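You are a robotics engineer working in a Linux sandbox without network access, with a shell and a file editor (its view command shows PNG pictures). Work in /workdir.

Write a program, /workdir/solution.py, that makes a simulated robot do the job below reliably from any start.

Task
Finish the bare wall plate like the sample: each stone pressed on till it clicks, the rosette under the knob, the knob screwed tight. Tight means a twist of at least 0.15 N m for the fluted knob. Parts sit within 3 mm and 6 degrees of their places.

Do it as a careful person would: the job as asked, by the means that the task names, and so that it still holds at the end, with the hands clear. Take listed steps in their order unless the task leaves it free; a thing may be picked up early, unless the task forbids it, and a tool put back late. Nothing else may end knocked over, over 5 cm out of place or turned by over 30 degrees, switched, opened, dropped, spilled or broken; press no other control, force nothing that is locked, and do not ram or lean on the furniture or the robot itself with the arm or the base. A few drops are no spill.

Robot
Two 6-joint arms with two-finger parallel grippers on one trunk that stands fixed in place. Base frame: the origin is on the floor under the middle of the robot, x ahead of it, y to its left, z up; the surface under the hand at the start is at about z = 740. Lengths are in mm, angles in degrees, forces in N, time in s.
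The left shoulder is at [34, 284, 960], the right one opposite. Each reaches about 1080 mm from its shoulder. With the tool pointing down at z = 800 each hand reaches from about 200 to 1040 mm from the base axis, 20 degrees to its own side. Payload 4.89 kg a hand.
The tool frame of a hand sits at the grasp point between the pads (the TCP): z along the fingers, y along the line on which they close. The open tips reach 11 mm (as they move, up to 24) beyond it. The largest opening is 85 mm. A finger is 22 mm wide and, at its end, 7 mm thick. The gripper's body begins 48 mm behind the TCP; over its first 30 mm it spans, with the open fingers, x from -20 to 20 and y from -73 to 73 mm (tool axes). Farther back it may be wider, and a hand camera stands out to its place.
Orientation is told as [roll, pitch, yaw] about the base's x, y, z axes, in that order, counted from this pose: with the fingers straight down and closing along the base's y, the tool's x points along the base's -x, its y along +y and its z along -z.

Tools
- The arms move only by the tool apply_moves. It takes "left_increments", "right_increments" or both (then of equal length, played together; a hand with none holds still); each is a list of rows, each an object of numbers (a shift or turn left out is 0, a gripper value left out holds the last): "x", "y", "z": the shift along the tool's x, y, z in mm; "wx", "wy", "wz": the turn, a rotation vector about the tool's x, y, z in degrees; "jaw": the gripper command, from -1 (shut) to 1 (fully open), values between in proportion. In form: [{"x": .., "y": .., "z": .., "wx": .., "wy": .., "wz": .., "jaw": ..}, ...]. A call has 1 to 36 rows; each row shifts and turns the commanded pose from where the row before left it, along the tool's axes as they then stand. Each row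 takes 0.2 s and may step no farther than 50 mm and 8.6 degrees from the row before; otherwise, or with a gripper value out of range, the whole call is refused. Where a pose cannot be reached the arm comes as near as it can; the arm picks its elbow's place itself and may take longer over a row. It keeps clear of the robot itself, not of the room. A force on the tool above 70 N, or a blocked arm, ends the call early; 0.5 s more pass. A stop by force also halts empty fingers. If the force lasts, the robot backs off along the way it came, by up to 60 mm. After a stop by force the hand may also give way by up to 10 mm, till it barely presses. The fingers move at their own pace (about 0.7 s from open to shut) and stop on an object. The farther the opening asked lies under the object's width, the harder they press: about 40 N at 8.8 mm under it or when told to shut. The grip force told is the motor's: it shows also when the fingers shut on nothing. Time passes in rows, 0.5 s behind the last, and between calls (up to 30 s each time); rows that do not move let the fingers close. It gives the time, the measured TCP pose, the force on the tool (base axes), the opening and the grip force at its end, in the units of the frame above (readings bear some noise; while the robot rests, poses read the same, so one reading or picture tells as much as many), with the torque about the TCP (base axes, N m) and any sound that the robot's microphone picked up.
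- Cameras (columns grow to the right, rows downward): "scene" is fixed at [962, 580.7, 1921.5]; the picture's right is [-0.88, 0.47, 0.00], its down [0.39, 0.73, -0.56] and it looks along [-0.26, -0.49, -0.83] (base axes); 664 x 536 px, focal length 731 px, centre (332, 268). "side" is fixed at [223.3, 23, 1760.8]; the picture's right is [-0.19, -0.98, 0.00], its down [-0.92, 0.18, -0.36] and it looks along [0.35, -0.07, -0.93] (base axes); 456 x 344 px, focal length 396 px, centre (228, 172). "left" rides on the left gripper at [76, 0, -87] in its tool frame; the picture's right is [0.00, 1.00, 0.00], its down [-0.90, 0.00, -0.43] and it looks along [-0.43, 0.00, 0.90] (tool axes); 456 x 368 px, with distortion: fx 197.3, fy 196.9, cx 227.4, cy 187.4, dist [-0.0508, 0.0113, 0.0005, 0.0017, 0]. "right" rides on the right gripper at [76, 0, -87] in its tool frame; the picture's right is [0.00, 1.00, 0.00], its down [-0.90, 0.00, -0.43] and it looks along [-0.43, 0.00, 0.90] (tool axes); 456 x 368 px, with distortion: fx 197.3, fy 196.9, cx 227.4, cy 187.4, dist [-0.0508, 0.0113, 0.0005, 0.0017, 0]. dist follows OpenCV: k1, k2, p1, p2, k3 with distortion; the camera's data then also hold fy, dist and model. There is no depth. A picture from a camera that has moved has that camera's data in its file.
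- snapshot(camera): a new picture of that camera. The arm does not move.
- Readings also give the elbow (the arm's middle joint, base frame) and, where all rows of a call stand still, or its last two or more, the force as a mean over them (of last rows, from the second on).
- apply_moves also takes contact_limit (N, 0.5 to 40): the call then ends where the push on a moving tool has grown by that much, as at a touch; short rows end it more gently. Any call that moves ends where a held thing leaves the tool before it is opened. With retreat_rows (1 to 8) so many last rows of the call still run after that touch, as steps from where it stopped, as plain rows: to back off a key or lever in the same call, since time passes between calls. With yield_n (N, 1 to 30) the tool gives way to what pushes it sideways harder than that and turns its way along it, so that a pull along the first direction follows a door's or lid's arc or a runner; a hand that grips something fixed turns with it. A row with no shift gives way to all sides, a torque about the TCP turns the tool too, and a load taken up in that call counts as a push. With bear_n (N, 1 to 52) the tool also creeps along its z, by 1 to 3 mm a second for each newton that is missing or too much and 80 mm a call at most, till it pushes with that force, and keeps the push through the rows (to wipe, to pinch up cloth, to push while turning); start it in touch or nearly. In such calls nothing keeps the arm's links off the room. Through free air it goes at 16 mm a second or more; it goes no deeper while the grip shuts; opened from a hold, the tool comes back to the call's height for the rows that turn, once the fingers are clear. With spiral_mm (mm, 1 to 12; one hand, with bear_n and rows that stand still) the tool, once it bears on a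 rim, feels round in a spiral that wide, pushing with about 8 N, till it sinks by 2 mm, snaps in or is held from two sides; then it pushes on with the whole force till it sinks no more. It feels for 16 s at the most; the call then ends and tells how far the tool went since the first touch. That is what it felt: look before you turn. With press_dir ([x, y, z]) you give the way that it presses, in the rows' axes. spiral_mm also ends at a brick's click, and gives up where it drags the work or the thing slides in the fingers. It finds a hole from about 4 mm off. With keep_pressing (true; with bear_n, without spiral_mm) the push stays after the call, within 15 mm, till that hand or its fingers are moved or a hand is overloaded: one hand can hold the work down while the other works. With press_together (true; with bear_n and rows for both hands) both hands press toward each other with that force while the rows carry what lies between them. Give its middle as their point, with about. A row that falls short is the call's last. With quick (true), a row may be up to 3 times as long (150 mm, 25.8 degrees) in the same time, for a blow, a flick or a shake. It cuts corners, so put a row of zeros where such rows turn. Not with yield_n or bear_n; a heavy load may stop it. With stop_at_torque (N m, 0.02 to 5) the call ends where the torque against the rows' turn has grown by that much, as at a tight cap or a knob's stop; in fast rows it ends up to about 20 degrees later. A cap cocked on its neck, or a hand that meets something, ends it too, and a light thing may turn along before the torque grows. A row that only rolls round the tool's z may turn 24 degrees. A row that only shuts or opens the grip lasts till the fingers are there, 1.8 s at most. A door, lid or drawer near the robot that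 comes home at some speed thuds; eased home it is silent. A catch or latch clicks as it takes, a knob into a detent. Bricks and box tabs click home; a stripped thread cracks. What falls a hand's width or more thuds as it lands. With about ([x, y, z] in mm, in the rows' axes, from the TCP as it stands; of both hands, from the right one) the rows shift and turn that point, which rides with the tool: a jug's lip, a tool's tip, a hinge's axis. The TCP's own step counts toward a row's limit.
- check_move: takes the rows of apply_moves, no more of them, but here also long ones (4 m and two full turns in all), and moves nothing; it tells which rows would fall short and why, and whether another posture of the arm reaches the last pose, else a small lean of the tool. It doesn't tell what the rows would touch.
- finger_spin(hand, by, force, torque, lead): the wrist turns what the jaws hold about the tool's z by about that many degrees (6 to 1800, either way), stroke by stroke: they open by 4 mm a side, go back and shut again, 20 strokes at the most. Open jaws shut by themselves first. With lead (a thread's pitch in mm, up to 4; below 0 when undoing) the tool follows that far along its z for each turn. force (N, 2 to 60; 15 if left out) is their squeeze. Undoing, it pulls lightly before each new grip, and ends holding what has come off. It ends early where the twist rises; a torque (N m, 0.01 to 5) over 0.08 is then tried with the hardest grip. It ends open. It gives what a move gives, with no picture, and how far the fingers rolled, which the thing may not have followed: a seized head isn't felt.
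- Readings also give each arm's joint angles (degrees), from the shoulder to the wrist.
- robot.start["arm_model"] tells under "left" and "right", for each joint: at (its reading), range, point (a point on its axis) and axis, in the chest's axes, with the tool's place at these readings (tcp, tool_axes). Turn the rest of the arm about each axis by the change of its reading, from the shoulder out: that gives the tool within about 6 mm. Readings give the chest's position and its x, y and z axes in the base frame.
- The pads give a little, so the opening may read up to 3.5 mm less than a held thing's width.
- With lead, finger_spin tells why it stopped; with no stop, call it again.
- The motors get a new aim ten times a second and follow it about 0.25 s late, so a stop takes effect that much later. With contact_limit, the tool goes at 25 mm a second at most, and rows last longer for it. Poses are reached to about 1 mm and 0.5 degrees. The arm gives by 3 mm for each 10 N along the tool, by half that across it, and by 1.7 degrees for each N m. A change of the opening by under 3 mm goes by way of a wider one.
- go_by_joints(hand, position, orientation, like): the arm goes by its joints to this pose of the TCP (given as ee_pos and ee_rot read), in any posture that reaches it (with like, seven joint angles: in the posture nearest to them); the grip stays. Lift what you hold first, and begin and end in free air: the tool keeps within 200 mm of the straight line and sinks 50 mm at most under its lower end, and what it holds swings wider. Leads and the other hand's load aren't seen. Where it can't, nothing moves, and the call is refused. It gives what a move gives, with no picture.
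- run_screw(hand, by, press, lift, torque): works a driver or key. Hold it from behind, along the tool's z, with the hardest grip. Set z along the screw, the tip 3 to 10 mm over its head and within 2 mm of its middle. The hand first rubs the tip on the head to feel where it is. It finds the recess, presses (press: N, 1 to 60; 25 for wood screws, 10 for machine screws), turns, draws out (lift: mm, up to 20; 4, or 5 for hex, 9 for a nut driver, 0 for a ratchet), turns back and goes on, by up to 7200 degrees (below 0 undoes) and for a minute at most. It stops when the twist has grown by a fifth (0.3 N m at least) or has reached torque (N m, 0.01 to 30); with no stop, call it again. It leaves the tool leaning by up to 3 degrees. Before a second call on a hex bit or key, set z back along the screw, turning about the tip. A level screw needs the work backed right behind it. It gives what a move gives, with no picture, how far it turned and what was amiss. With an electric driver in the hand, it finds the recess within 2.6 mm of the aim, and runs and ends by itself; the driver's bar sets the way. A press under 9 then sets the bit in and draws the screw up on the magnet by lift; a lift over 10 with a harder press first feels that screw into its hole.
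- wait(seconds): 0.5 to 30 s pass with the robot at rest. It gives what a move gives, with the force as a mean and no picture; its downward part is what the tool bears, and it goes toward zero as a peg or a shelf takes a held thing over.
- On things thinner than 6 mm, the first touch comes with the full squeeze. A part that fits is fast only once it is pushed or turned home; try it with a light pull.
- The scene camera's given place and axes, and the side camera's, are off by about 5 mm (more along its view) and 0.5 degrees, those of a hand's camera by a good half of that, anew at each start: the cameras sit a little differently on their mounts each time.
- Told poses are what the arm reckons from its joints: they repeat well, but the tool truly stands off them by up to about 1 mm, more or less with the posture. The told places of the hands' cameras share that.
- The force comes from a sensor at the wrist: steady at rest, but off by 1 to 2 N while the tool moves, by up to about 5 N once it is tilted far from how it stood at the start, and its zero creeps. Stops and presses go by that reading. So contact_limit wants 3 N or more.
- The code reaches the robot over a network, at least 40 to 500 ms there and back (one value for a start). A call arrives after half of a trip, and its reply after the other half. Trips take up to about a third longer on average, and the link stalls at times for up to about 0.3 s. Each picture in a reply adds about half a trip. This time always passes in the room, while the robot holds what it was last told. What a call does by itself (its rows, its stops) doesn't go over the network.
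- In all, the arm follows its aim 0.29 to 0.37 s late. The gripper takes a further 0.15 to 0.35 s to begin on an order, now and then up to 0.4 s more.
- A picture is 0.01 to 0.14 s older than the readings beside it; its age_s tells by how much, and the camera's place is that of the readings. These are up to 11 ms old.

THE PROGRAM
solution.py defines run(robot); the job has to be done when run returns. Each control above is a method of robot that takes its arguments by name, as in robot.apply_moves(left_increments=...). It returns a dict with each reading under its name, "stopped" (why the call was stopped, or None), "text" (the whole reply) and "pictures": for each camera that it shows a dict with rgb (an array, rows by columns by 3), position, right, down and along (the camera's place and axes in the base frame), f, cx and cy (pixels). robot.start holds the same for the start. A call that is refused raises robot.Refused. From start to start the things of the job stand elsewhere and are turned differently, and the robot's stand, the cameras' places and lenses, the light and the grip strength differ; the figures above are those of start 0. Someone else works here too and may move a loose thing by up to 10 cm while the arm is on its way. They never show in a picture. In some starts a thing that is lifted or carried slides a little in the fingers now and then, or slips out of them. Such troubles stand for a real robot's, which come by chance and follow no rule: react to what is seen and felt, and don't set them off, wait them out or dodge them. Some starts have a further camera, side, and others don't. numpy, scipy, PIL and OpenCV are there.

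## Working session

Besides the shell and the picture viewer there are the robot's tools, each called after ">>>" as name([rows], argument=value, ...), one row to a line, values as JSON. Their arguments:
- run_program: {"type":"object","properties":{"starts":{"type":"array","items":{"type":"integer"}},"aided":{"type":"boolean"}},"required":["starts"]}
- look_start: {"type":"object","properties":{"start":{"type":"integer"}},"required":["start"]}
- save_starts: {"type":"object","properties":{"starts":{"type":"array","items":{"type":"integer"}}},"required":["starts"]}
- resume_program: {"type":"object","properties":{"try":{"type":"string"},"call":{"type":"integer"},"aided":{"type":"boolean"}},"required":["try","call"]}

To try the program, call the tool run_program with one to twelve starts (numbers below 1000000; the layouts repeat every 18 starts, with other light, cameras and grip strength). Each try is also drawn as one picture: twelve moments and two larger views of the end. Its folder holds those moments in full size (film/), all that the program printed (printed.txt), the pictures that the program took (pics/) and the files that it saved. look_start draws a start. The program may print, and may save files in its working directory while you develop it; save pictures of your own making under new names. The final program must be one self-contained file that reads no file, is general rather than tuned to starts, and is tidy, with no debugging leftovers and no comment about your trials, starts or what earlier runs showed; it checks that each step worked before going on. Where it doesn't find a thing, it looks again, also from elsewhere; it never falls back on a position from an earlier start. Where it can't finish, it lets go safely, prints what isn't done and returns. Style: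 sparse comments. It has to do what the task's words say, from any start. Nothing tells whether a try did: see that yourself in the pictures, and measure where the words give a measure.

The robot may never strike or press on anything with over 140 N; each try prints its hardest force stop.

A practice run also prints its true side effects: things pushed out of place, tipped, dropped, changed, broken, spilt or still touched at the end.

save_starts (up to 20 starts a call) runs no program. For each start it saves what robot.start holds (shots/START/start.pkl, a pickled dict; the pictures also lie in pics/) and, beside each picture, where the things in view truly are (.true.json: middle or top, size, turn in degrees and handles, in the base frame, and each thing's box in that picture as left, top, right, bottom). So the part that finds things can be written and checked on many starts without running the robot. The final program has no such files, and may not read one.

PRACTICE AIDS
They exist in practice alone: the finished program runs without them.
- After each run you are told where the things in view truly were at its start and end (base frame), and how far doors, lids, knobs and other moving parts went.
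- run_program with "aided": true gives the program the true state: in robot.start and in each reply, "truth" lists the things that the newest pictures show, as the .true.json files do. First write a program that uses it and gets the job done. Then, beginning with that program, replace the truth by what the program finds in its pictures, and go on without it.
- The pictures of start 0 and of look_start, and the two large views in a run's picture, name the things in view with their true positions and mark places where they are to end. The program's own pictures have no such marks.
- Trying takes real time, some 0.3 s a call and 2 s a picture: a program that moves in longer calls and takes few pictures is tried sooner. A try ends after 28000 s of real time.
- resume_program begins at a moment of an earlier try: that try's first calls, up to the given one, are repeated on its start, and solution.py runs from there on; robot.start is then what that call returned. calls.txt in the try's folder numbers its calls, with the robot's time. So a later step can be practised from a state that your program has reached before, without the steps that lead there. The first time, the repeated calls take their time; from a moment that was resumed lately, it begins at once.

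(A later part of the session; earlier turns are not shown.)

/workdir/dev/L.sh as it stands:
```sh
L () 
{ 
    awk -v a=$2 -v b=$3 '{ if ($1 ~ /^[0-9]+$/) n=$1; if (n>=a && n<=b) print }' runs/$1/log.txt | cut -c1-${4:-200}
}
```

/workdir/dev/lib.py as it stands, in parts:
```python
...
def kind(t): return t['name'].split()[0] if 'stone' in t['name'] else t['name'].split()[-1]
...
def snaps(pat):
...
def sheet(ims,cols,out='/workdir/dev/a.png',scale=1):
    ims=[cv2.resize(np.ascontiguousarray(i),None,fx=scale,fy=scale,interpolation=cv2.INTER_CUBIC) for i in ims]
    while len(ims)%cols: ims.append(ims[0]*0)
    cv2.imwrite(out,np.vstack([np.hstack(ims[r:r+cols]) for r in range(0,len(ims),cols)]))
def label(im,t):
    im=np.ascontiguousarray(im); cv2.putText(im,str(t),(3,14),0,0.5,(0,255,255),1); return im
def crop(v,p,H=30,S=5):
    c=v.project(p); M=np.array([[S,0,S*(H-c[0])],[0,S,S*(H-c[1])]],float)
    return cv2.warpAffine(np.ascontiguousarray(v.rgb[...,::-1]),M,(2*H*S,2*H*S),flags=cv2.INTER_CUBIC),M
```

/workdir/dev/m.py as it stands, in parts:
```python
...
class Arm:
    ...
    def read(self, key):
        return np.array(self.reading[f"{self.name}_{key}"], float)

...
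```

>>> run_program(starts=[15,16,21,23,25,26,29,31], aided=true)

```text
start 15: the program ran to its end; ended at 1532 s after 792 calls; force stops 0; side effects: none; picture: runs/015_start15/film.png
truly, at the start (base frame, mm): bare wall plate middle [645.0, 50.0, 753.0], turned -90.0 degrees; enamel rosette middle [639.0, 278.0, 745.0], turned -162.0 degrees; fluted knob middle [691.0, -108.0, 755.0], turned -75.0 degrees; green stone middle [727.0, 233.0, 749.0], turned -148.0 degrees; green stone middle [594.0, -238.0, 749.0], turned -156.0 degrees; green stone middle [484.0, 204.0, 749.0], turned -7.0 degrees; green stone middle [569.0, -293.0, 749.0], turned -169.0 degrees; red stone middle [443.0, 95.0, 749.0], turned -83.0 degrees; blue stone middle [519.0, 363.0, 749.0], turned 20.0 degrees; red stone middle [765.0, -131.0, 749.0], turned -144.0 degrees; blue stone middle [568.0, 300.0, 749.0], turned 103.0 degrees; red stone middle [464.0, 370.0, 749.0], turned -164.0 degrees; blue stone middle [580.0, -144.0, 749.0], turned 124.0 degrees; red stone middle [818.0, -98.0, 749.0], turned -99.0 degrees; blue stone middle [631.0, -153.0, 749.0], turned -28.0 degrees
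truly, at the end (base frame, mm): bare wall plate middle [645.0, 46.0, 753.0], turned -88.0 degrees; enamel rosette middle [645.0, 47.0, 752.0], turned -156.0 degrees; fluted knob middle [645.0, 46.0, 772.0], turned 145.0 degrees; green stone middle [690.0, 48.0, 756.0], turned -72.0 degrees; green stone middle [647.0, 1.0, 756.0], turned -160.0 degrees; green stone middle [644.0, 91.0, 756.0], turned -9.0 degrees; green stone middle [600.0, 45.0, 756.0], turned -160.0 degrees; red stone middle [642.0, 129.0, 756.0], turned 133.0 degrees; blue stone middle [585.0, 103.0, 756.0], turned -25.0 degrees; red stone middle [648.0, -37.0, 756.0], turned -55.0 degrees; blue stone middle [702.0, 107.0, 756.0], turned 146.0 degrees; red stone middle [562.0, 43.0, 756.0], turned -161.0 degrees; blue stone middle [589.0, -15.0, 756.0], turned 173.0 degrees; red stone middle [728.0, 49.0, 756.0], turned -100.0 degrees; blue stone middle [706.0, -11.0, 756.0], turned 144.0 degrees
[102] Setback: TEST drop of blue v=3.
[131] Setback: a blue part lay on the plate.
[151] Setback: TEST drop of blue v=15.
[183] Setback: a blue part lay on the plate.
[218] Setback: TEST drop of green v=15.
[247] Setback: a green part lay on the plate.
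[277] Setback: a green part had fallen over.
[335] Setback: TEST drop of red v=45.
[364] Setback: a red part lay on the plate.
[409] Setback: a red part had fallen over.
[489] Setback: TEST drop of rosette v=30.
[518] Setback: a rosette part lay on the plate.
[570] Setback: TEST drop of knob v=3.
[596] Setback: a knob part is stuck on the plate.
[622] Setback: a knob part is stuck on the plate.
[650] Setback: a knob part is stuck on the plate.
[678] Setback: a knob part is stuck on the plate.
[707] Setback: a knob part lay on the plate.
[737] Setback: a knob part had fallen over.
[792] The plate is finished.
calls 792 real 1977

start 16: the program ran to its end; ended at 1811 s after 972 calls; force stops 0; side effects: none; picture: runs/015_start16/film.png
truly, at the start (base frame, mm): bare wall plate middle [683.0, 104.0, 753.0], turned 92.0 degrees; enamel rosette middle [692.0, 356.0, 745.0], turned -84.0 degrees; fluted knob middle [606.0, -144.0, 755.0], turned 31.0 degrees; green stone middle [471.0, 172.0, 749.0], turned 146.0 degrees; green stone middle [846.0, 7.0, 749.0], turned 21.0 degrees; green stone middle [891.0, 295.0, 749.0], turned 59.0 degrees; green stone middle [725.0, -84.0, 749.0], turned 106.0 degrees; red stone middle [806.0, 364.0, 749.0], turned -109.0 degrees; blue stone middle [792.0, 310.0, 749.0], turned -153.0 degrees; red stone middle [619.0, -62.0, 749.0], turned -165.0 degrees; blue stone middle [569.0, 338.0, 749.0], turned -45.0 degrees; red stone middle [564.0, 422.0, 749.0], turned -165.0 degrees; blue stone middle [748.0, -208.0, 749.0], turned -16.0 degrees; red stone middle [839.0, -64.0, 749.0], turned 70.0 degrees; blue stone middle [599.0, -231.0, 749.0], turned 150.0 degrees
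truly, at the end (base frame, mm): bare wall plate middle [681.0, 105.0, 753.0], turned 92.0 degrees; enamel rosette middle [677.0, 99.0, 767.0], turned -73.0 degrees; fluted knob middle [606.0, -144.0, 755.0], turned 31.0 degrees; green stone middle [636.0, 103.0, 756.0], turned 140.0 degrees; green stone middle [725.0, 106.0, 756.0], turned -49.0 degrees; green stone middle [679.0, 150.0, 756.0], turned -4.0 degrees; green stone middle [682.0, 60.0, 756.0], turned 108.0 degrees; red stone middle [763.0, 107.0, 756.0], turned -113.0 degrees; blue stone middle [737.0, 165.0, 756.0], turned 16.0 degrees; red stone middle [678.0, 188.0, 756.0], turned 110.0 degrees; blue stone middle [620.0, 161.0, 756.0], turned -84.0 degrees; red stone middle [598.0, 102.0, 756.0], turned -160.0 degrees; blue stone middle [741.0, 48.0, 756.0], turned -57.0 degrees; red stone middle [683.0, 22.0, 756.0], turned 157.0 degrees; blue stone middle [624.0, 44.0, 756.0], turned -160.0 degrees
[118] Setback: TEST drop of green v=3.
[150] Setback: a green part lay on the plate.
[171] Setback: TEST drop of green v=30.
[201] Setback: a green part lay on the plate.
[281] Setback: TEST drop of red v=15.
[310] Setback: a red part lay on the plate.
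[330] Setback: TEST drop of blue v=45.
[395] Setback: TEST drop of rosette v=3.
[424] Setback: a rosette part lay on the plate.
[450] Setback: a blue part is stuck on the plate.
[506] Setback: the rosette did not go down the stud.
[552] Setback: the rosette did not go down the stud.
[599] Setback: the rosette did not go down the stud.
[629] Setback: a blue part is stuck on the plate.
[685] Setback: the rosette did not go down the stud.
[732] Setback: the rosette did not go down the stud.
[781] Setback: the rosette did not go down the stud.
[827] Setback: the rosette did not go down the stud.
[875] Setback: the rosette did not go down the stud.
[921] Setback: the rosette did not go down the stud.
[967] Setback: the rosette did not go down the stud.
[972] Not done: the rosette, the knob.
calls 972 real 2233

start 21: the program ran to its end; ended at 1915 s after 1221 calls; force stops 0; side effects: none; picture: runs/015_start21/film.png
truly, at the start (base frame, mm): bare wall plate middle [813.0, 113.0, 753.0], turned 1.0 degrees; enamel rosette middle [638.0, 231.0, 745.0], turned 89.0 degrees; fluted knob middle [516.0, -127.0, 755.0], turned 98.0 degrees; green stone middle [654.0, 179.0, 749.0], turned -150.0 degrees; green stone middle [673.0, -78.0, 749.0], turned 169.0 degrees; green stone middle [632.0, -16.0, 749.0], turned -153.0 degrees; green stone middle [734.0, -276.0, 749.0], turned 101.0 degrees; red stone middle [846.0, 290.0, 749.0], turned -51.0 degrees; blue stone middle [788.0, 290.0, 749.0], turned 148.0 degrees; red stone middle [902.0, -137.0, 749.0], turned 0.0 degrees; blue stone middle [963.0, 318.0, 749.0], turned 172.0 degrees; red stone middle [562.0, 224.0, 749.0], turned 167.0 degrees; blue stone middle [872.0, -46.0, 749.0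], turned 37.0 degrees; red stone middle [560.0, 53.0, 749.0], turned -113.0 degrees; blue stone middle [826.0, -75.0, 749.0], turned -42.0 degrees
truly, at the end (base frame, mm): bare wall plate middle [812.0, 113.0, 753.0], turned 1.0 degrees; enamel rosette middle [638.0, 231.0, 745.0], turned 89.0 degrees; fluted knob middle [516.0, -127.0, 755.0], turned 98.0 degrees; green stone middle [811.0, 158.0, 756.0], turned -162.0 degrees; green stone middle [857.0, 114.0, 756.0], turned 106.0 degrees; green stone middle [812.0, 68.0, 756.0], turned 152.0 degrees; green stone middle [767.0, 113.0, 756.0], turned 104.0 degrees; red stone middle [726.0, -85.0, 749.0], turned 173.0 degrees; blue stone middle [870.0, 172.0, 756.0], turned -166.0 degrees; red stone middle [813.0, 30.0, 756.0], turned 87.0 degrees; blue stone middle [871.0, 55.0, 756.0], turned 147.0 degrees; red stone middle [729.0, 112.0, 756.0], turned 163.0 degrees; blue stone middle [752.0, 171.0, 756.0], turned 0.0 degrees; red stone middle [811.0, 196.0, 756.0], turned 154.0 degrees; blue stone middle [754.0, 54.0, 756.0], turned -2.0 degrees
[121] Setback: TEST drop of green v=15.
[150] Setback: a green part lay on the plate.
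[216] Setback: TEST drop of red v=30.
[245] Setback: a red part lay on the plate.
[267] Setback: the red part could not be made out.
[373] Setback: no loose red part was seen on the table.
[438] Setback: no loose red part was seen on the table.
[503] Setback: no loose red part was seen on the table.
[568] Setback: no loose red part was seen on the table.
[633] Setback: no loose red part was seen on the table.
[698] Setback: no loose red part was seen on the table.
[763] Setback: no loose red part was seen on the table.
[828] Setback: no loose red part was seen on the table.
[893] Setback: no loose red part was seen on the table.
[958] Setback: no loose red part was seen on the table.
[1023] Setback: no loose red part was seen on the table.
[1089] Setback: no loose red part was seen on the table.
[1154] Setback: no loose red part was seen on the table.
[1219] Setback: no loose red part was seen on the table.
[1221] Not done: 1 of the stones, the rosette, the knob.
calls 1221 real 2372

start 23: the program ran to its end; ended at 1321 s after 664 calls; force stops 0; side effects: none; picture: runs/015_start23/film.png
truly, at the start (base frame, mm): bare wall plate middle [695.0, 0.0, 753.0], turned -90.0 degrees; enamel rosette middle [695.0, 242.0, 745.0], turned 70.0 degrees; fluted knob middle [850.0, -63.0, 755.0], turned 173.0 degrees; green stone middle [721.0, 182.0, 749.0], turned -73.0 degrees; green stone middle [718.0, -286.0, 749.0], turned -112.0 degrees; green stone middle [799.0, 259.0, 749.0], turned 126.0 degrees; green stone middle [766.0, -252.0, 749.0], turned -46.0 degrees; red stone middle [624.0, 354.0, 749.0], turned 160.0 degrees; blue stone middle [797.0, 171.0, 749.0], turned -34.0 degrees; red stone middle [771.0, -205.0, 749.0], turned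 -59.0 degrees; blue stone middle [576.0, 238.0, 749.0], turned -31.0 degrees; red stone middle [854.0, 118.0, 749.0], turned -32.0 degrees; blue stone middle [632.0, -231.0, 749.0], turned -156.0 degrees; red stone middle [523.0, -56.0, 749.0], turned -17.0 degrees; blue stone middle [875.0, -167.0, 749.0], turned -97.0 degrees
truly, at the end (base frame, mm): bare wall plate middle [693.0, 1.0, 753.0], turned -90.0 degrees; enamel rosette middle [693.0, 2.0, 752.0], turned 23.0 degrees; fluted knob middle [693.0, 1.0, 772.0], turned -80.0 degrees; green stone middle [693.0, 46.0, 756.0], turned -128.0 degrees; green stone middle [648.0, 1.0, 756.0], turned -108.0 degrees; green stone middle [738.0, 1.0, 756.0], turned 122.0 degrees; green stone middle [693.0, -44.0, 756.0], turned -78.0 degrees; red stone middle [776.0, 1.0, 756.0], turned 174.0 degrees; blue stone middle [752.0, 60.0, 756.0], turned 18.0 degrees; red stone middle [693.0, -82.0, 756.0], turned 27.0 degrees; blue stone middle [634.0, 60.0, 756.0], turned -81.0 degrees; red stone middle [693.0, 84.0, 756.0], turned -154.0 degrees; blue stone middle [752.0, -57.0, 756.0], turned 151.0 degrees; red stone middle [610.0, 1.0, 756.0], turned -17.0 degrees; blue stone middle [634.0, -58.0, 756.0], turned -148.0 degrees
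[103] Setback: TEST drop of blue v=3.
[132] Setback: a blue part lay on the plate.
[152] Setback: TEST drop of blue v=3.
[181] Setback: a blue part lay on the plate.
[216] Setback: TEST drop of green v=3.
[246] Setback: a green part lay on the plate.
[266] Setback: TEST drop of red v=3.
[295] Setback: a red part lay on the plate.
[346] Setback: TEST drop of red v=15.
[376] Setback: a red part lay on the plate.
[494] Setback: the knob part left the fingers.
[523] Setback: TEST drop of knob v=30.
[552] Setback: a knob part lay on the plate.
[582] Setback: a knob part had fallen over.
[608] Setback: the knob part left the fingers.
[664] The plate is finished.
calls 664 real 1672

start 25: the program ran to its end; ended at 910 s after 499 calls; force stops 0; side effects: none; picture: runs/015_start25/film.png
truly, at the start (base frame, mm): bare wall plate middle [713.0, 19.0, 753.0], turned -83.0 degrees; enamel rosette middle [633.0, 200.0, 745.0], turned -97.0 degrees; fluted knob middle [830.0, -259.0, 755.0], turned -126.0 degrees; green stone middle [660.0, 325.0, 749.0], turned -115.0 degrees; green stone middle [673.0, -390.0, 749.0], turned 114.0 degrees; green stone middle [496.0, 32.0, 749.0], turned -10.0 degrees; green stone middle [750.0, -151.0, 749.0], turned 84.0 degrees; red stone middle [867.0, 243.0, 749.0], turned -69.0 degrees; blue stone middle [702.0, 288.0, 749.0], turned -66.0 degrees; red stone middle [652.0, -215.0, 749.0], turned 51.0 degrees; blue stone middle [769.0, 198.0, 749.0], turned 156.0 degrees; red stone middle [897.0, -150.0, 749.0], turned 106.0 degrees; blue stone middle [541.0, 106.0, 749.0], turned -30.0 degrees; red stone middle [685.0, -275.0, 749.0], turned 85.0 degrees; blue stone middle [477.0, -169.0, 749.0],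 turned 154.0 degrees
truly, at the end (base frame, mm): bare wall plate middle [711.0, 20.0, 753.0], turned -83.0 degrees; enamel rosette middle [710.0, 20.0, 752.0], turned -106.0 degrees; fluted knob middle [711.0, 20.0, 772.0], turned 95.0 degrees; green stone middle [705.0, 64.0, 756.0], turned -111.0 degrees; green stone middle [666.0, 14.0, 756.0], turned 105.0 degrees; green stone middle [755.0, 25.0, 756.0], turned -14.0 degrees; green stone middle [716.0, -25.0, 756.0], turned 86.0 degrees; red stone middle [701.0, 102.0, 756.0], turned -151.0 degrees; blue stone middle [645.0, 71.0, 756.0], turned -66.0 degrees; red stone middle [628.0, 9.0, 756.0], turned 61.0 degrees; blue stone middle [762.0, 85.0, 756.0], turned -151.0 degrees; red stone middle [793.0, 30.0, 756.0], turned 45.0 degrees; blue stone middle [776.0, -31.0, 756.0], turned -71.0 degrees; red stone middle [721.0, -63.0, 756.0], turned -178.0 degrees; blue stone middle [660.0, -46.0, 756.0], turned -152.0 degrees
[55] Setback: the green part left the fingers.
[210] Setback: the blue part left the fingers.
[230] Setback: TEST drop of blue v=45.
[259] Setback: a blue part lay on the plate.
[310] Setback: TEST drop of rosette v=3.
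[340] Setback: a rosette part lay on the plate.
[385] Setback: TEST drop of knob v=3.
[414] Setback: a knob part lay on the plate.
[444] Setback: a knob part had fallen over.
[499] The plate is finished.
calls 499 real 1213

start 26: the program ran to its end; ended at 1506 s after 650 calls; force stops 0; side effects: none; picture: runs/015_start26/film.png
truly, at the start (base frame, mm): bare wall plate middle [710.0, -60.0, 753.0], turned -161.0 degrees; enamel rosette middle [892.0, 147.0, 745.0], turned -106.0 degrees; fluted knob middle [941.0, -351.0, 755.0], turned 133.0 degrees; green stone middle [657.0, 249.0, 749.0], turned 60.0 degrees; green stone middle [745.0, -424.0, 749.0], turned -67.0 degrees; green stone middle [952.0, -79.0, 749.0], turned -144.0 degrees; green stone middle [851.0, -334.0, 749.0], turned 118.0 degrees; red stone middle [726.0, 151.0, 749.0], turned -10.0 degrees; blue stone middle [967.0, 121.0, 749.0], turned 68.0 degrees; red stone middle [804.0, -326.0, 749.0], turned -70.0 degrees; blue stone middle [907.0, -52.0, 749.0], turned -111.0 degrees; red stone middle [956.0, 171.0, 749.0], turned 70.0 degrees; blue stone middle [520.0, -314.0, 749.0], turned -108.0 degrees; red stone middle [689.0, -248.0, 749.0], turned 86.0 degrees; blue stone middle [910.0, -299.0, 749.0], turned -165.0 degrees
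truly, at the end (base frame, mm): bare wall plate middle [708.0, -59.0, 753.0], turned -162.0 degrees; enamel rosette middle [707.0, -59.0, 752.0], turned -94.0 degrees; fluted knob middle [708.0, -59.0, 772.0], turned 102.0 degrees; green stone middle [694.0, -16.0, 756.0], turned 26.0 degrees; green stone middle [665.0, -73.0, 756.0], turned -72.0 degrees; green stone middle [750.0, -45.0, 756.0], turned -143.0 degrees; green stone middle [722.0, -102.0, 756.0], turned 110.0 degrees; red stone middle [629.0, -85.0, 756.0], turned 6.0 degrees; blue stone middle [745.0, 15.0, 756.0], turned -41.0 degrees; red stone middle [734.0, -138.0, 756.0], turned -150.0 degrees; blue stone middle [782.0, -96.0, 756.0], turned -46.0 degrees; red stone middle [786.0, -33.0, 756.0], turned 91.0 degrees; blue stone middle [670.0, -133.0, 756.0], turned -43.0 degrees; red stone middle [682.0, 20.0, 756.0], turned -62.0 degrees; blue stone middle [634.0, -22.0, 756.0], turned -100.0 degrees
[86] Setback: the red part left the fingers.
[120] Setback: TEST drop of red v=45.
[149] Setback: a red part lay on the plate.
[169] Setback: TEST drop of blue v=15.
[198] Setback: a blue part lay on the plate.
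[233] Setback: TEST drop of blue v=15.
[263] Setback: a blue part lay on the plate.
[361] Setback: TEST drop of blue v=30.
[391] Setback: a blue part lay on the plate.
[421] Setback: a blue part had fallen over.
[471] Setback: TEST drop of rosette v=3.
[500] Setback: a rosette part lay on the plate.
[518] Setback: the rosette part left the fingers.
[563] Setback: TEST drop of knob v=45.
[595] Setback: a knob part lay on the plate.
[650] The plate is finished.
calls 650 real 1787

start 29: the program ran to its end; ended at 1328 s after 788 calls; force stops 0; side effects: none; picture: runs/015_start29/film.png
truly, at the start (base frame, mm): bare wall plate middle [679.0, 122.0, 753.0], turned -99.0 degrees; enamel rosette middle [868.0, 19.0, 745.0], turned -112.0 degrees; fluted knob middle [803.0, -64.0, 755.0], turned 64.0 degrees; green stone middle [884.0, 306.0, 749.0], turned 180.0 degrees; green stone middle [798.0, -190.0, 749.0], turned 15.0 degrees; green stone middle [461.0, 217.0, 749.0], turned 28.0 degrees; green stone middle [864.0, -111.0, 749.0], turned 15.0 degrees; red stone middle [938.0, 324.0, 749.0], turned 58.0 degrees; blue stone middle [779.0, 359.0, 749.0], turned 121.0 degrees; red stone middle [649.0, -149.0, 749.0], turned 58.0 degrees; blue stone middle [753.0, 309.0, 749.0], turned 67.0 degrees; red stone middle [915.0, 156.0, 749.0], turned 39.0 degrees; blue stone middle [717.0, -185.0, 749.0], turned -97.0 degrees; red stone middle [640.0, -72.0, 749.0], turned 49.0 degrees; blue stone middle [857.0, -57.0, 749.0], turned 86.0 degrees
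truly, at the end (base frame, mm): bare wall plate middle [678.0, 121.0, 753.0], turned -98.0 degrees; enamel rosette middle [678.0, 120.0, 752.0], turned 82.0 degrees; fluted knob middle [655.0, 93.0, 759.0], turned 85.0 degrees; green stone middle [723.0, 114.0, 756.0], turned -173.0 degrees; green stone middle [671.0, 76.0, 756.0], turned 15.0 degrees; green stone middle [634.0, 128.0, 756.0], turned 28.0 degrees; green stone middle [685.0, 165.0, 756.0], turned 13.0 degrees; red stone middle [596.0, 133.0, 756.0], turned -50.0 degrees; blue stone middle [745.0, 170.0, 756.0], turned 152.0 degrees; red stone middle [666.0, 39.0, 756.0], turned 139.0 degrees; blue stone middle [629.0, 188.0, 756.0], turned 84.0 degrees; red stone middle [760.0, 109.0, 756.0], turned 34.0 degrees; blue stone middle [611.0, 72.0, 756.0], turned -60.0 degrees; red stone middle [690.0, 203.0, 756.0], turned 160.0 degrees; blue stone middle [727.0, 54.0, 756.0], turned 30.0 degrees
[136] Setback: the fingers did not get hold of the green part.
[151] Setback: the green part is no longer where it was seen.
[171] Setback: TEST drop of red v=15.
[201] Setback: a red part lay on the plate.
[250] Setback: TEST drop of red v=3.
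[279] Setback: a red part lay on the plate.
[328] Setback: TEST drop of blue v=30.
[357] Setback: a blue part lay on the plate.
[377] Setback: TEST drop of red v=30.
[408] Setback: a red part lay on the plate.
[438] Setback: a blue part had fallen over.
[483] Setback: a red part had fallen over.
[503] Setback: TEST drop of red v=3.
[532] Setback: a red part lay on the plate.
[567] Setback: TEST drop of rosette v=15.
[596] Setback: a rosette part lay on the plate.
[640] Setback: TEST drop of knob v=30.
[669] Setback: a knob part lay on the plate.
[699] Setback: a knob part had fallen over.
[788] Not done: tightening the knob.
calls 788 real 1643

start 31: the program ran to its end; ended at 1219 s after 613 calls; force stops 0; side effects: none; picture: runs/015_start31/film.png
truly, at the start (base frame, mm): bare wall plate middle [590.0, 42.0, 753.0], turned -167.0 degrees; enamel rosette middle [867.0, 346.0, 745.0], turned 70.0 degrees; fluted knob middle [786.0, 95.0, 755.0], turned 134.0 degrees; green stone middle [777.0, 151.0, 749.0], turned -118.0 degrees; green stone middle [704.0, -255.0, 749.0], turned 113.0 degrees; green stone middle [659.0, 283.0, 749.0], turned 120.0 degrees; green stone middle [776.0, -18.0, 749.0], turned -130.0 degrees; red stone middle [826.0, 237.0, 749.0], turned -65.0 degrees; blue stone middle [584.0, 328.0, 749.0], turned 84.0 degrees; red stone middle [667.0, -180.0, 749.0], turned 119.0 degrees; blue stone middle [670.0, 363.0, 749.0], turned 58.0 degrees; red stone middle [541.0, 347.0, 749.0], turned -70.0 degrees; blue stone middle [766.0, -161.0, 749.0], turned 131.0 degrees; red stone middle [651.0, -292.0, 749.0], turned 131.0 degrees; blue stone middle [790.0, 29.0, 749.0], turned 138.0 degrees
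truly, at the end (base frame, mm): bare wall plate middle [586.0, 42.0, 753.0], turned -167.0 degrees; enamel rosette middle [587.0, 43.0, 752.0], turned -34.0 degrees; fluted knob middle [586.0, 42.0, 772.0], turned 113.0 degrees; green stone middle [630.0, 53.0, 756.0], turned 136.0 degrees; green stone middle [543.0, 32.0, 756.0], turned 111.0 degrees; green stone middle [576.0, 86.0, 756.0], turned -65.0 degrees; green stone middle [597.0, -2.0, 756.0], turned -130.0 degrees; red stone middle [667.0, 61.0, 756.0], turned -22.0 degrees; blue stone middle [516.0, 86.0, 756.0], turned 57.0 degrees; red stone middle [605.0, -39.0, 756.0], turned -138.0 degrees; blue stone middle [630.0, 113.0, 756.0], turned 109.0 degrees; red stone middle [568.0, 123.0, 756.0], turned -145.0 degrees; blue stone middle [657.0, -2.0, 756.0], turned 101.0 degrees; red stone middle [506.0, 23.0, 756.0], turned 149.0 degrees; blue stone middle [543.0, -28.0, 756.0], turned 18.0 degrees
[119] Setback: TEST drop of green v=30.
[149] Setback: a green part lay on the plate.
[170] Setback: TEST drop of green v=15.
[199] Setback: a green part lay on the plate.
[234] Setback: TEST drop of green v=45.
[264] Setback: a green part had fallen over.
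[294] Setback: a green part had fallen over.
[341] Setback: a green part had fallen over.
[411] Setback: the blue stone was not seen on its peg.
[446] Setback: TEST drop of rosette v=30.
[477] Setback: a rosette part lay on the plate.
[529] Setback: TEST drop of knob v=30.
[558] Setback: a knob part lay on the plate.
[613] The plate is finished.
calls 613 real 1536
```

```bash
cd /workdir && . dev/L.sh; L 015_start16 380 510 230
```

```text
380 774.3 l aim/view_plate/travel [737.2, 164.9, 812.7] [0.2, 0.4, 46.6] F [0.3, -0.3, 0.0] Tz -0.01 w 20.0 31.7  
381 snap left _aim2/aim/view_plate pic 108 
   PLATE 5 moved [-0.06, -0.42, 0.08, 3.52] err [-0.51, -0.43, -0.18]
   FIT aim blue moved [-0.79, -0.87] err [0.29, 1.03] dz -1.24 ([736.0, 163.0, 797.0], 15.0, 1)
382 777.4 l set_stone/come_close [737.6, 166.2, 779.2] [-0.1, -0.1, 47.1] F [0.5, -0.5, 0.1] Tz 0.02 w 20.0 31.7  
383 780.4 l set_stone/feel_in [739.0, 166.8, 771.4] [0.1, -0.2, 47.1] F [0.0, 0.0, 2.1] Tz 0.02 w 20.0 31.5 STOP 8 (left hand): it sank and bears again, or is held from two sides; the commanded pose is now th {'the left tool went 
384 782.5 l set_stone/let_go/grip [738.9, 166.8, 771.4] [0.1, -0.2, 47.1] F [-0.1, -0.3, 0.4] Tz 0.01 w 26.9 0.0  
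385 783.8 l set_stone/let_go/rise [738.9, 167.0, 810.2] [0.1, -0.2, 47.1] F [-0.1, -0.4, -0.3] Tz -0.02 w 26.9 0.0  
386 785.8 l set_stone/view_plate/travel [739.0, 167.1, 810.1] [0.1, -0.2, 47.1] F [-0.3, -1.4, -0.3] Tz -0.02 w 60.0 0.1  
387 snap left set_stone/view_plate pic 109 
   PLATE 5 moved [-0.51, -0.08, 0.19, 3.87] err [-0.02, -0.51, 0.01]
388 789.0 l pick/sight/travel [692.6, 357.4, 809.1] [-0.4, 0.0, 1.9] F [-0.5, -1.1, 0.1] Tz 0.01 w 73.9 0.1  
389 snap left fetch/pick/sight pic 110 
   STANCE sight 1 rosette [693.27, 356.38, 743.76] tilt 0 match 0.77 ([692.0, 356.0, 745.0], 0)
   FIT sight rosette moved [0.63, -0.13] err [1.4, 0.26] dz -1.24 ([692.0, 356.0, 745.0], -84.0, 0)
390 791.7 l pick/close_on/travel [693.2, 355.9, 805.1] [0.1, -0.2, 1.9] F [0.3, 0.5, 0.5] Tz 0.01 w 56.0 0.2  
391 794.5 l fetch/pick/close_on [693.5, 356.8, 762.0] [0.3, 0.2, 1.6] F [0.6, 0.1, 0.3] Tz 0.01 w 56.0 0.2  
392 797.1 l pick/close_on/grip [693.5, 356.8, 762.1] [0.3, 0.1, 1.6] F [-0.2, 0.3, 1.0] Tz 0.01 w 43.5 32.1  
393 798.6 l pick/lift/rise [693.2, 356.8, 809.1] [-0.2, 0.2, 1.6] F [-0.5, -0.6, -1.7] Tz -0.02 w 43.5 31.4  
394 801.0 l fit_rosette/_aim2/travel [676.5, 162.7, 810.1] [0.1, -0.2, 40.5] F [0.4, -0.3, -0.7] Tz 0.0 w 43.5 31.6  
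395 802.9 l fit_rosette/_aim2 [668.7, 171.3, 810.4] [0.1, -0.2, 40.5] F [0.1, -0.8, -0.3] Tz -0.01 w 55.2 0.0  
PRINT Setback: TEST drop of rosette v=3.
396 804.9 l recover/travel [668.4, 171.2, 839.8] [0.1, -0.2, 40.5] F [0.0, 0.3, 0.3] Tz -0.02 w 85.1 0.0  
397 snap left recover pic 111 [('rosette', [645.0, 160.0, 759.0], 153)]
398 807.8 l inspect/view_plate/travel [720.2, 105.2, 824.5] [-0.2, 0.1, 0.1] F [-0.1, 0.0, 0.1] Tz -0.01 w 85.1 0.0  
399 snap left inspect/view_plate pic 112 [('rosette', [645.0, 160.0, 759.0], 153)]
   PLATE 5 moved [-0.1, 0.06, -0.04, 3.9] err [-0.12, -0.46, -0.03]
400 811.6 l inspect/views_round/travel [686.9, 123.1, 823.2] [-0.1, -0.1, 70.0] F [0.5, -0.2, -0.5] Tz 0.01 w 85.1 0.1  
401 snap left inspect/views_round pic 113 [('rosette', [645.0, 160.0, 759.0], 153)]
402 815.5 l inspect/views_round/travel [699.6, 105.1, 823.5] [-0.1, 0.0, 0.0] F [-0.2, -0.3, -0.2] Tz -0.01 w 85.1 0.0  
403 snap left inspect/views_round pic 114 [('rosette', [645.0, 160.0, 759.0], 153)]
404 819.3 l inspect/views_round/travel [687.0, 85.4, 823.0] [-0.2, 0.0, -69.8] F [0.6, 0.1, 0.4] Tz 0.0 w 85.1 0.0  
405 snap left inspect/views_round pic 115 [('rosette', [645.0, 160.0, 759.0], 153)]
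406 823.1 l inspect/views_round/travel [669.7, 104.4, 813.7] [0.0, -25.1, -0.1] F [0.0, -1.5, -0.1] Tz 0.08 w 85.1 0.1  
407 snap left inspect/views_round pic 116 [('rosette', [645.0, 160.0, 759.0], 153)]
   STANCE <genexpr> 4 rosette [642.88, 160.54, 760.66] tilt 40 match 0.73 ([645.0, 160.0, 759.0], 153)
408 829.0 l find_stray/views_round/travel [649.6, 179.2, 823.7] [-0.2, -0.1, 69.9] F [0.0, -0.7, -0.2] Tz 0.0 w 85.1 0.0  
409 snap left inspect/find_stray/views_round pic 117 [('rosette', [645.0, 160.0, 759.0], 153)]
410 832.7 l find_stray/views_round/travel [663.2, 160.7, 823.5] [0.2, 0.2, 0.0] F [-0.6, -1.0, 0.3] Tz -0.01 w 85.1 0.1  
411 snap left inspect/find_stray/views_round pic 118 [('rosette', [645.0, 160.0, 759.0], 153)]
412 836.5 l find_stray/views_round/travel [650.2, 142.0, 823.9] [-0.1, -0.1, -70.0] F [-0.3, 0.1, 0.1] Tz -0.01 w 85.1 0.0  
413 snap left inspect/find_stray/views_round pic 119 [('rosette', [645.0, 160.0, 759.0], 153)]
414 840.3 l find_stray/views_round/travel [633.0, 160.5, 813.2] [0.0, -24.9, 0.1] F [0.5, -2.2, 0.5] Tz 0.13 w 85.1 0.1  
415 snap left inspect/find_stray/views_round pic 120 [('rosette', [645.0, 160.0, 759.0], 153)]
   STANCE <genexpr> 4 rosette [643.38, 160.54, 762.66] tilt 40 match 0.74 ([645.0, 160.0, 759.0], 153)
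416 844.7 l put_right/close_on/travel [644.8, 159.9, 807.3] [0.2, 14.8, -4.1] F [-0.7, 1.3, 0.3] Tz 0.05 w 55.2 0.0  
417 847.0 l inspect/put_right/close_on [645.3, 160.0, 777.7] [-0.2, 15.1, -4.2] F [-0.3, 0.3, 0.8] Tz 0.01 w 55.2 0.1  
418 849.6 l put_right/close_on/grip [645.3, 159.9, 777.7] [-0.2, 15.0, -3.9] F [-1.2, 0.5, 0.7] Tz 0.03 w 43.5 31.4  
419 852.5 l inspect/put_right/is_fast [645.5, 160.8, 784.2] [-0.2, 15.1, -3.8] F [-0.9, 1.0, -0.6] Tz 0.02 w 43.5 31.7  
420 853.7 l put_right/lift/rise [645.3, 160.6, 812.0] [0.3, 14.9, -3.7] F [-0.5, 0.4, -1.2] Tz -0.01 w 43.5 31.2  
421 856.0 l _sd2/set_down/travel [542.1, 260.9, 804.6] [0.1, -24.9, -3.0] F [0.1, -1.9, -1.2] Tz 0.1 w 43.5 31.9  
422 859.0 l _sd2/set_down/lower [542.7, 260.7, 764.5] [0.0, -24.9, -3.0] F [0.5, -2.6, 1.4] Tz 0.16 w 43.5 32.1 STOP 2 (left hand): the force on the tool changed by as much as was asked; the commanded pose now li 
423 861.0 l lower/let_go/grip [542.7, 260.7, 764.5] [0.0, -24.9, -3.0] F [-0.4, -2.4, 0.7] Tz 0.15 w 62.4 0.1  
424 862.3 l lower/let_go/rise [541.5, 260.2, 806.6] [0.0, -25.0, -3.0] F [0.1, -2.5, -0.8] Tz 0.12 w 62.4 0.0  
PRINT Setback: a rosette part lay on the plate.
425 864.2 l recover/travel [541.7, 260.3, 836.6] [0.0, -24.9, -3.6] F [-0.7, -2.5, -0.9] Tz 0.12 w 85.1 0.1  
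426 snap left recover pic 121 [('rosette', [554.0, 260.0, 746.0], 180)]
427 867.1 l inspect/view_plate/travel [720.6, 105.7, 823.4] [0.0, 0.1, 0.4] F [-0.4, -0.5, -0.1] Tz 0.0 w 85.1 0.0  
428 snap left inspect/view_plate pic 122 [('rosette', [554.0, 260.0, 746.0], 180)]
   PLATE 5 moved [-0.04, -0.02, -0.06, 4.34] err [-0.16, -0.47, -0.09]
429 871.5 l inspect/views_round/travel [680.5, 124.9, 823.6] [-0.1, 0.4, 89.7] F [0.9, -0.1, 0.4] Tz 0.0 w 85.1 0.1  
430 snap left inspect/views_round pic 123 [('rosette', [554.0, 260.0, 746.0], 180)]
431 875.2 l inspect/views_round/travel [698.3, 110.8, 823.4] [0.2, 0.1, 20.1] F [-0.4, -0.3, -0.2] Tz -0.01 w 85.1 0.1  
432 snap left inspect/views_round pic 124 [('rosette', [554.0, 260.0, 746.0], 180)]
433 879.0 l inspect/views_round/travel [693.3, 89.6, 823.8] [0.2, 0.1, -50.0] F [-0.4, -0.4, 0.1] Tz 0.0 w 85.1 0.1  
434 snap left inspect/views_round pic 125 [('rosette', [554.0, 260.0, 746.0], 180)]
435 882.9 l inspect/views_round/travel [670.0, 101.0, 813.2] [-0.1, -24.8, 20.1] F [-0.1, -1.2, 0.7] Tz 0.07 w 85.1 0.1  
436 snap left inspect/views_round pic 126 [('rosette', [554.0, 260.0, 746.0], 180)]
   STANCE <genexpr> 4 blue [737.34, 165.53, 757.46] tilt 0 match 0.56 ([737.0, 165.0, 756.0], 0)
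437 888.5 l find_stray/views_round/travel [744.0, 184.4, 823.5] [0.0, -0.2, 70.0] F [-0.3, -0.6, 0.1] Tz -0.01 w 85.1 0.1  
438 snap left inspect/find_stray/views_round pic 127 [('rosette', [554.0, 260.0, 746.0], 180)]
439 892.3 l find_stray/views_round/travel [757.3, 165.1, 823.7] [0.0, -0.1, 0.0] F [0.3, 0.0, 0.4] Tz 0.0 w 85.1 0.0  
440 snap left inspect/find_stray/views_round pic 128 [('rosette', [554.0, 260.0, 746.0], 180)]
441 896.2 l find_stray/views_round/travel [744.3, 146.7, 823.8] [0.0, -0.2, -70.0] F [0.0, 0.1, 0.4] Tz 0.0 w 85.1 0.0  
442 snap left inspect/find_stray/views_round pic 129 [('rosette', [554.0, 260.0, 746.0], 180)]
443 900.0 l find_stray/views_round/travel [727.1, 165.8, 813.4] [-0.2, -25.1, 0.2] F [0.6, -2.0, 0.1] Tz 0.11 w 85.1 0.2  
444 snap left inspect/find_stray/views_round pic 130 [('rosette', [554.0, 260.0, 746.0], 180)]
   STANCE <genexpr> 4 blue [736.84, 165.03, 757.46] tilt 0 match 0.65 ([737.0, 165.0, 756.0], 0)
445 905.0 l put_right/close_on/travel [737.1, 165.0, 809.6] [0.1, -0.2, 49.4] F [-1.3, -0.5, 0.5] Tz -0.01 w 30.7 0.2  
446 907.6 l inspect/put_right/close_on [736.9, 165.0, 772.6] [0.1, -0.2, 49.3] F [-0.4, -0.4, 0.0] Tz 0.0 w 30.7 0.1  
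447 909.5 l put_right/close_on/grip [736.9, 165.0, 772.5] [0.0, 0.3, 49.3] F [0.0, -1.2, 0.4] Tz 0.01 w 20.0 31.2  
448 911.2 l inspect/put_right/is_fast [736.9, 165.0, 772.5] [0.0, 0.3, 49.3] F [-0.4, -0.7, 0.7] Tz 0.02 w 20.0 31.7 STOP 4 (left hand): the force on the tool changed by as much as was asked; the commanded pose now li 
449 913.1 l put_right/let_go/grip [736.9, 165.0, 772.5] [0.0, 0.3, 49.3] F [-0.4, -0.7, 0.6] Tz 0.0 w 26.9 0.0  
450 914.4 l put_right/let_go/rise [736.8, 165.3, 809.8] [-0.1, 0.2, 49.3] F [0.1, -0.9, -1.0] Tz -0.02 w 26.9 0.0  
PRINT Setback: a blue part is stuck on the plate.
451 916.4 l recover/travel [736.8, 164.8, 840.3] [0.2, 0.2, 49.4] F [-0.3, 0.4, 0.2] Tz -0.02 w 84.8 0.0  
452 snap left recover pic 131 [('rosette', [554.0, 260.0, 746.0], 180)]
453 919.6 l inspect/view_plate/travel [719.7, 104.4, 823.7] [0.2, 0.0, -0.1] F [-0.1, 0.0, 1.4] Tz -0.01 w 84.8 0.1  
454 snap left inspect/view_plate pic 132 [('rosette', [554.0, 260.0, 746.0], 180)]
   PLATE 5 moved [0.15, 0.33, 0.03, 3.84] err [-0.02, -0.14, -0.06]
455 923.1 l inspect/views_round/travel [692.5, 120.2, 823.2] [0.1, -0.1, 49.9] F [0.8, -0.2, 0.1] Tz -0.01 w 84.8 0.1  
456 snap left inspect/views_round pic 133 [('rosette', [554.0, 260.0, 746.0], 180)]
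457 926.8 l inspect/views_round/travel [700.0, 98.1, 823.8] [-0.2, 0.0, -19.9] F [0.2, 0.5, 0.0] Tz 0.0 w 84.8 0.1  
458 snap left inspect/views_round pic 134 [('rosette', [554.0, 260.0, 746.0], 180)]
459 930.6 l inspect/views_round/travel [679.2, 85.1, 823.5] [0.1, -0.1, -89.9] F [-0.1, -0.2, 0.1] Tz -0.01 w 84.8 0.2  
460 snap left inspect/views_round pic 135 [('rosette', [554.0, 260.0, 746.0], 180)]
461 934.5 l inspect/views_round/travel [670.7, 107.9, 814.1] [-0.1, -25.0, -20.1] F [0.8, -2.1, -0.2] Tz 0.09 w 84.8 0.0  
462 snap left inspect/views_round pic 136 [('rosette', [554.0, 260.0, 746.0], 180)]
   STANCE <genexpr> 4 blue [736.48, 165.36, 757.46] tilt 0 match 0.61 ([737.0, 165.0, 756.0], 0)
463 941.1 l find_stray/views_round/travel [743.3, 183.5, 823.1] [0.2, -0.3, 70.0] F [-1.0, -0.1, 0.4] Tz -0.02 w 84.8 0.2  
464 snap left inspect/find_stray/views_round pic 137 [('rosette', [554.0, 260.0, 746.0], 180)]
465 944.9 l find_stray/views_round/travel [756.3, 165.6, 823.1] [-0.3, -0.2, 0.1] F [-0.7, 0.1, 0.3] Tz -0.01 w 84.8 0.1  
466 snap left inspect/find_stray/views_round pic 138 [('rosette', [554.0, 260.0, 746.0], 180)]
467 948.7 l find_stray/views_round/travel [743.6, 147.0, 822.7] [-0.2, 0.3, -69.9] F [0.9, -0.4, -0.1] Tz 0.0 w 84.8 0.0  
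468 snap left inspect/find_stray/views_round pic 139 [('rosette', [554.0, 260.0, 746.0], 180)]
469 952.6 l find_stray/views_round/travel [725.7, 164.9, 813.9] [-0.3, -25.2, 0.0] F [0.4, -2.2, 0.2] Tz 0.12 w 84.8 0.0  
470 snap left inspect/find_stray/views_round pic 140 [('rosette', [554.0, 260.0, 746.0], 180)]
   STANCE <genexpr> 4 blue [736.48, 164.86, 757.46] tilt 0 match 0.64 ([737.0, 165.0, 756.0], 0)
471 957.8 l put_right/close_on/travel [741.8, 166.8, 812.5] [0.2, 30.0, 19.4] F [-0.5, 1.5, 0.3] Tz 0.12 w 30.7 0.1  
472 960.3 l inspect/put_right/close_on [742.0, 166.8, 774.5] [0.2, 30.1, 19.3] F [-0.2, 1.6, 0.7] Tz 0.13 w 30.7 0.0  
473 962.2 l put_right/close_on/grip [742.2, 166.9, 774.7] [-0.2, 29.7, 19.1] F [0.3, 1.8, 0.2] Tz 0.12 w 20.0 31.7  
474 964.1 l inspect/put_right/is_fast [742.3, 166.9, 774.7] [0.0, 29.9, 19.3] F [-0.4, 1.2, -0.2] Tz 0.1 w 20.0 31.7 STOP 5 (left hand): the force on the tool changed by as much as was asked; the commanded pose now li 
475 965.8 l put_right/let_go/grip [742.3, 166.9, 774.7] [0.0, 29.9, 19.3] F [-0.7, 1.8, 0.4] Tz 0.16 w 26.9 0.1  
476 967.0 l put_right/let_go/rise [742.0, 167.2, 812.5] [0.0, 29.9, 19.3] F [-0.6, 1.6, 0.2] Tz 0.13 w 26.9 0.1  
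477 969.4 l pick/sight/travel [555.7, 259.7, 810.8] [0.1, -0.2, -2.9] F [0.0, -0.7, 0.1] Tz -0.01 w 73.9 0.0  
478 snap left fetch/pick/sight pic 141 [('rosette', [554.0, 260.0, 746.0], 180)]
   STANCE sight 1 rosette [554.84, 259.03, 743.76] tilt 0 match 0.58 ([554.0, 260.0, 746.0], 180)
   FIT sight rosette moved [0.61, 0.04] err [1.45, 0.07] dz -2.24 ([554.0, 260.0, 746.0], -136.0, 180)
479 972.1 l pick/close_on/travel [554.7, 259.9, 804.7] [0.2, 0.0, -2.9] F [0.5, 0.6, 0.3] Tz 0.0 w 56.0 0.1  
480 974.9 l fetch/pick/close_on [555.5, 259.9, 761.9] [-0.3, 0.2, -2.9] F [0.1, 0.1, 0.5] Tz 0.01 w 56.0 0.1  
481 977.9 l pick/close_on/grip [555.4, 260.1, 762.2] [-0.1, 0.2, -2.9] F [-0.5, 0.7, 0.2] Tz 0.01 w 42.9 32.2  
482 979.4 l pick/lift/rise [555.8, 260.1, 809.7] [-0.2, 0.2, -2.9] F [-0.2, -0.3, -1.2] Tz -0.01 w 42.9 31.3  
483 981.9 l aim/view_plate/travel [710.4, 130.9, 808.8] [0.4, 0.0, 40.5] F [0.6, -0.7, -1.4] Tz 0.0 w 42.9 31.6  
484 snap left _aim2/aim/view_plate pic 142 [('rosette', [709.0, 130.0, 792.0], 180)]
   PLATE 5 moved [-0.38, -0.2, -0.13, 4.26] err [-0.4, -0.34, -0.19]
   FIT aim rosette moved [0.02, 0.64] err [1.41, 1.75] dz -1.64 ([709.0, 130.0, 792.0], -93.0, 180)
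485 983.9 l fit_rosette/come_close/travel [679.3, 104.6, 810.8] [-0.2, -0.2, 45.7] F [-0.3, 0.6, -0.7] Tz 0.0 w 42.9 31.6  
486 985.8 l fit_rosette/come_close [679.1, 103.7, 791.2] [-0.2, -0.2, 45.7] F [-0.4, 0.3, 0.0] Tz 0.0 w 42.9 31.2  
487 987.2 l fit_rosette [679.4, 104.1, 787.9] [0.1, 0.2, 45.7] F [-0.6, -0.1, 0.5] Tz 0.0 w 42.9 31.8 STOP 1 (left hand): the force on the tool changed by as much as was asked; the commanded pose now li 
488 988.7 l fit_rosette [679.4, 104.1, 787.8] [0.1, 0.2, 45.7] F [0.1, 0.3, 1.1] Tz 0.0 w 42.4 31.1 STOP 1 (left hand): the force on the tool changed by as much as was asked; the commanded pose now li 
489 990.2 l fit_rosette [679.4, 104.0, 787.6] [0.1, 0.2, 45.7] F [-0.1, 0.4, 0.7] Tz 0.0 w 42.4 31.1 STOP 1 (left hand): the force on the tool changed by as much as was asked; the commanded pose now li 
490 991.5 l fit_rosette/lift/rise [679.3, 103.9, 810.4] [0.1, 0.2, 45.7] F [-0.6, -0.6, -2.2] Tz -0.02 w 42.4 31.2  
491 992.8 l aim/view_plate/travel [709.7, 130.9, 808.9] [-0.4, 0.0, 40.8] F [-0.5, 0.1, -0.8] Tz 0.01 w 42.4 31.1  
492 snap left _aim2/aim/view_plate pic 143 [('rosette', [709.0, 130.0, 793.0], 178)]
   PLATE 5 moved [0.17, -0.29, 0.02, 4.4] err [-0.23, -0.63, -0.16]
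   FIT aim rosette moved [0.04, 0.5] err [1.27, 1.64] dz -2.54 ([709.0, 130.0, 793.0], -93.0, 178)
493 995.0 l fit_rosette/come_close/travel [679.4, 103.7, 810.4] [0.2, -0.1, 46.9] F [0.2, -1.0, -1.4] Tz -0.01 w 42.4 31.4  
494 996.8 l fit_rosette/come_close [679.6, 103.9, 791.1] [0.1, 0.1, 47.1] F [0.9, -0.1, -1.2] Tz 0.02 w 42.4 31.2  
495 998.4 l fit_rosette [679.4, 103.8, 787.4] [0.1, 0.1, 47.1] F [-0.6, 0.2, 1.1] Tz 0.0 w 42.4 31.3 STOP 1 (left hand): the force on the tool changed by as much as was asked; the commanded pose now li 
496 999.8 l fit_rosette [679.4, 103.8, 787.3] [0.1, 0.0, 47.1] F [0.4, -0.1, 1.3] Tz 0.0 w 42.4 30.7 STOP 1 (left hand): the force on the tool changed by as much as was asked; the commanded pose now li 
497 1001.3 l fit_rosette [679.6, 103.7, 786.6] [0.1, 0.1, 47.0] F [-0.6, -0.2, -0.9] Tz 0.0 w 42.4 30.5 STOP 1 (left hand): the force on the tool changed by as much as was asked; the commanded pose now li 
498 1002.6 l fit_rosette/lift/rise [679.5, 103.7, 810.3] [0.1, 0.1, 47.0] F [-0.5, -0.2, -1.6] Tz -0.01 w 42.4 31.2  
499 1004.0 l aim/view_plate/travel [709.5, 129.9, 810.0] [-0.1, -0.1, 40.7] F [-0.5, -0.6, -0.7] Tz -0.01 w 42.4 30.7  
500 snap left _aim2/aim/view_plate pic 144 [('rosette', [709.0, 129.0, 794.0], 176)]
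   PLATE 5 moved [0.14, 0.34, 0.01, 4.17] err [-0.09, -0.29, -0.15]
   FIT aim rosette moved [0.1, 0.85] err [1.35, 2.34] dz -2.44 ([709.0, 129.0, 794.0], -93.0, 176)
501 1006.2 l fit_rosette/come_close/travel [679.1, 104.2, 809.8] [-0.2, -0.2, 48.3] F [0.9, 0.3, -1.1] Tz -0.01 w 42.4 31.2  
502 1008.0 l fit_rosette/come_close [679.2, 103.5, 791.0] [0.1, 0.4, 48.7] F [-0.3, 0.2, -0.9] Tz 0.0 w 42.4 31.6  
503 1009.6 l fit_rosette [679.1, 103.3, 786.5] [0.1, 0.3, 48.7] F [0.2, -0.6, 1.2] Tz -0.01 w 42.4 31.8 STOP 1 (left hand): the force on the tool changed by as much as was asked; the commanded pose now li 
504 1011.0 l fit_rosette [679.1, 103.3, 786.4] [0.1, 0.2, 48.7] F [-0.2, -0.3, 1.9] Tz 0.0 w 42.4 31.1 STOP 1 (left hand): the force on the tool changed by as much as was asked; the commanded pose now li 
505 1012.6 l fit_rosette [679.1, 103.2, 786.3] [0.1, 0.3, 48.7] F [-0.1, -0.1, 1.3] Tz -0.01 w 42.4 30.8 STOP 1 (left hand): the force on the tool changed by as much as was asked; the commanded pose now li 
506 1013.8 l fit_rosette/lift/rise [678.9, 103.3, 810.1] [0.1, 0.3, 48.7] F [-0.3, 0.4, -2.1] Tz -0.03 w 42.4 31.2  
PRINT Setback: the rosette did not go down the stud.
507 1016.4 l _sd2/set_down/travel [568.8, -59.5, 809.9] [0.1, -0.2, 2.0] F [-0.2, -0.4, -0.8] Tz -0.01 w 42.4 30.8  
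508 1019.7 l _sd2/set_down/lower [568.9, -59.8, 762.0] [0.0, -0.1, 2.0] F [-0.5, 0.3, 1.3] Tz -0.01 w 42.4 30.8 STOP 2 (left hand): the force on the tool changed by as much as was asked; the commanded pose now li 
509 1021.6 l lower/let_go/grip [568.9, -59.8, 762.0] [0.0, -0.2, 2.0] F [0.0, -0.6, 0.5] Tz 0.0 w 61.6 0.0  
510 1022.9 l lower/let_go/rise [568.4, -59.7, 803.7] [0.0, -0.2, 2.0] F [-0.1, -0.6, -0.2] Tz -0.01 w 61.6 0.0  
```

```bash
cd /workdir && cat > dev/t30.py <<'E'
exec(open('/workdir/dev/lib.py').read())
S=list(snaps('015_start16'))
ims=[]
for i in (110,113,114,117,118,119,120,121,141,142,143,144):
    d=S[i]; t=[t for t in d['truth'] if kind(t)=='rosette']
    if not t: continue
    im,M=crop(d['view'],np.array(t[0]['centre'],float),H=50,S=3); ims.append(label(im,f"{i} tilt {t[0]['tilt']}"))
sheet(ims,4)
E
python3 dev/t30.py
```

```text
(no output)
```

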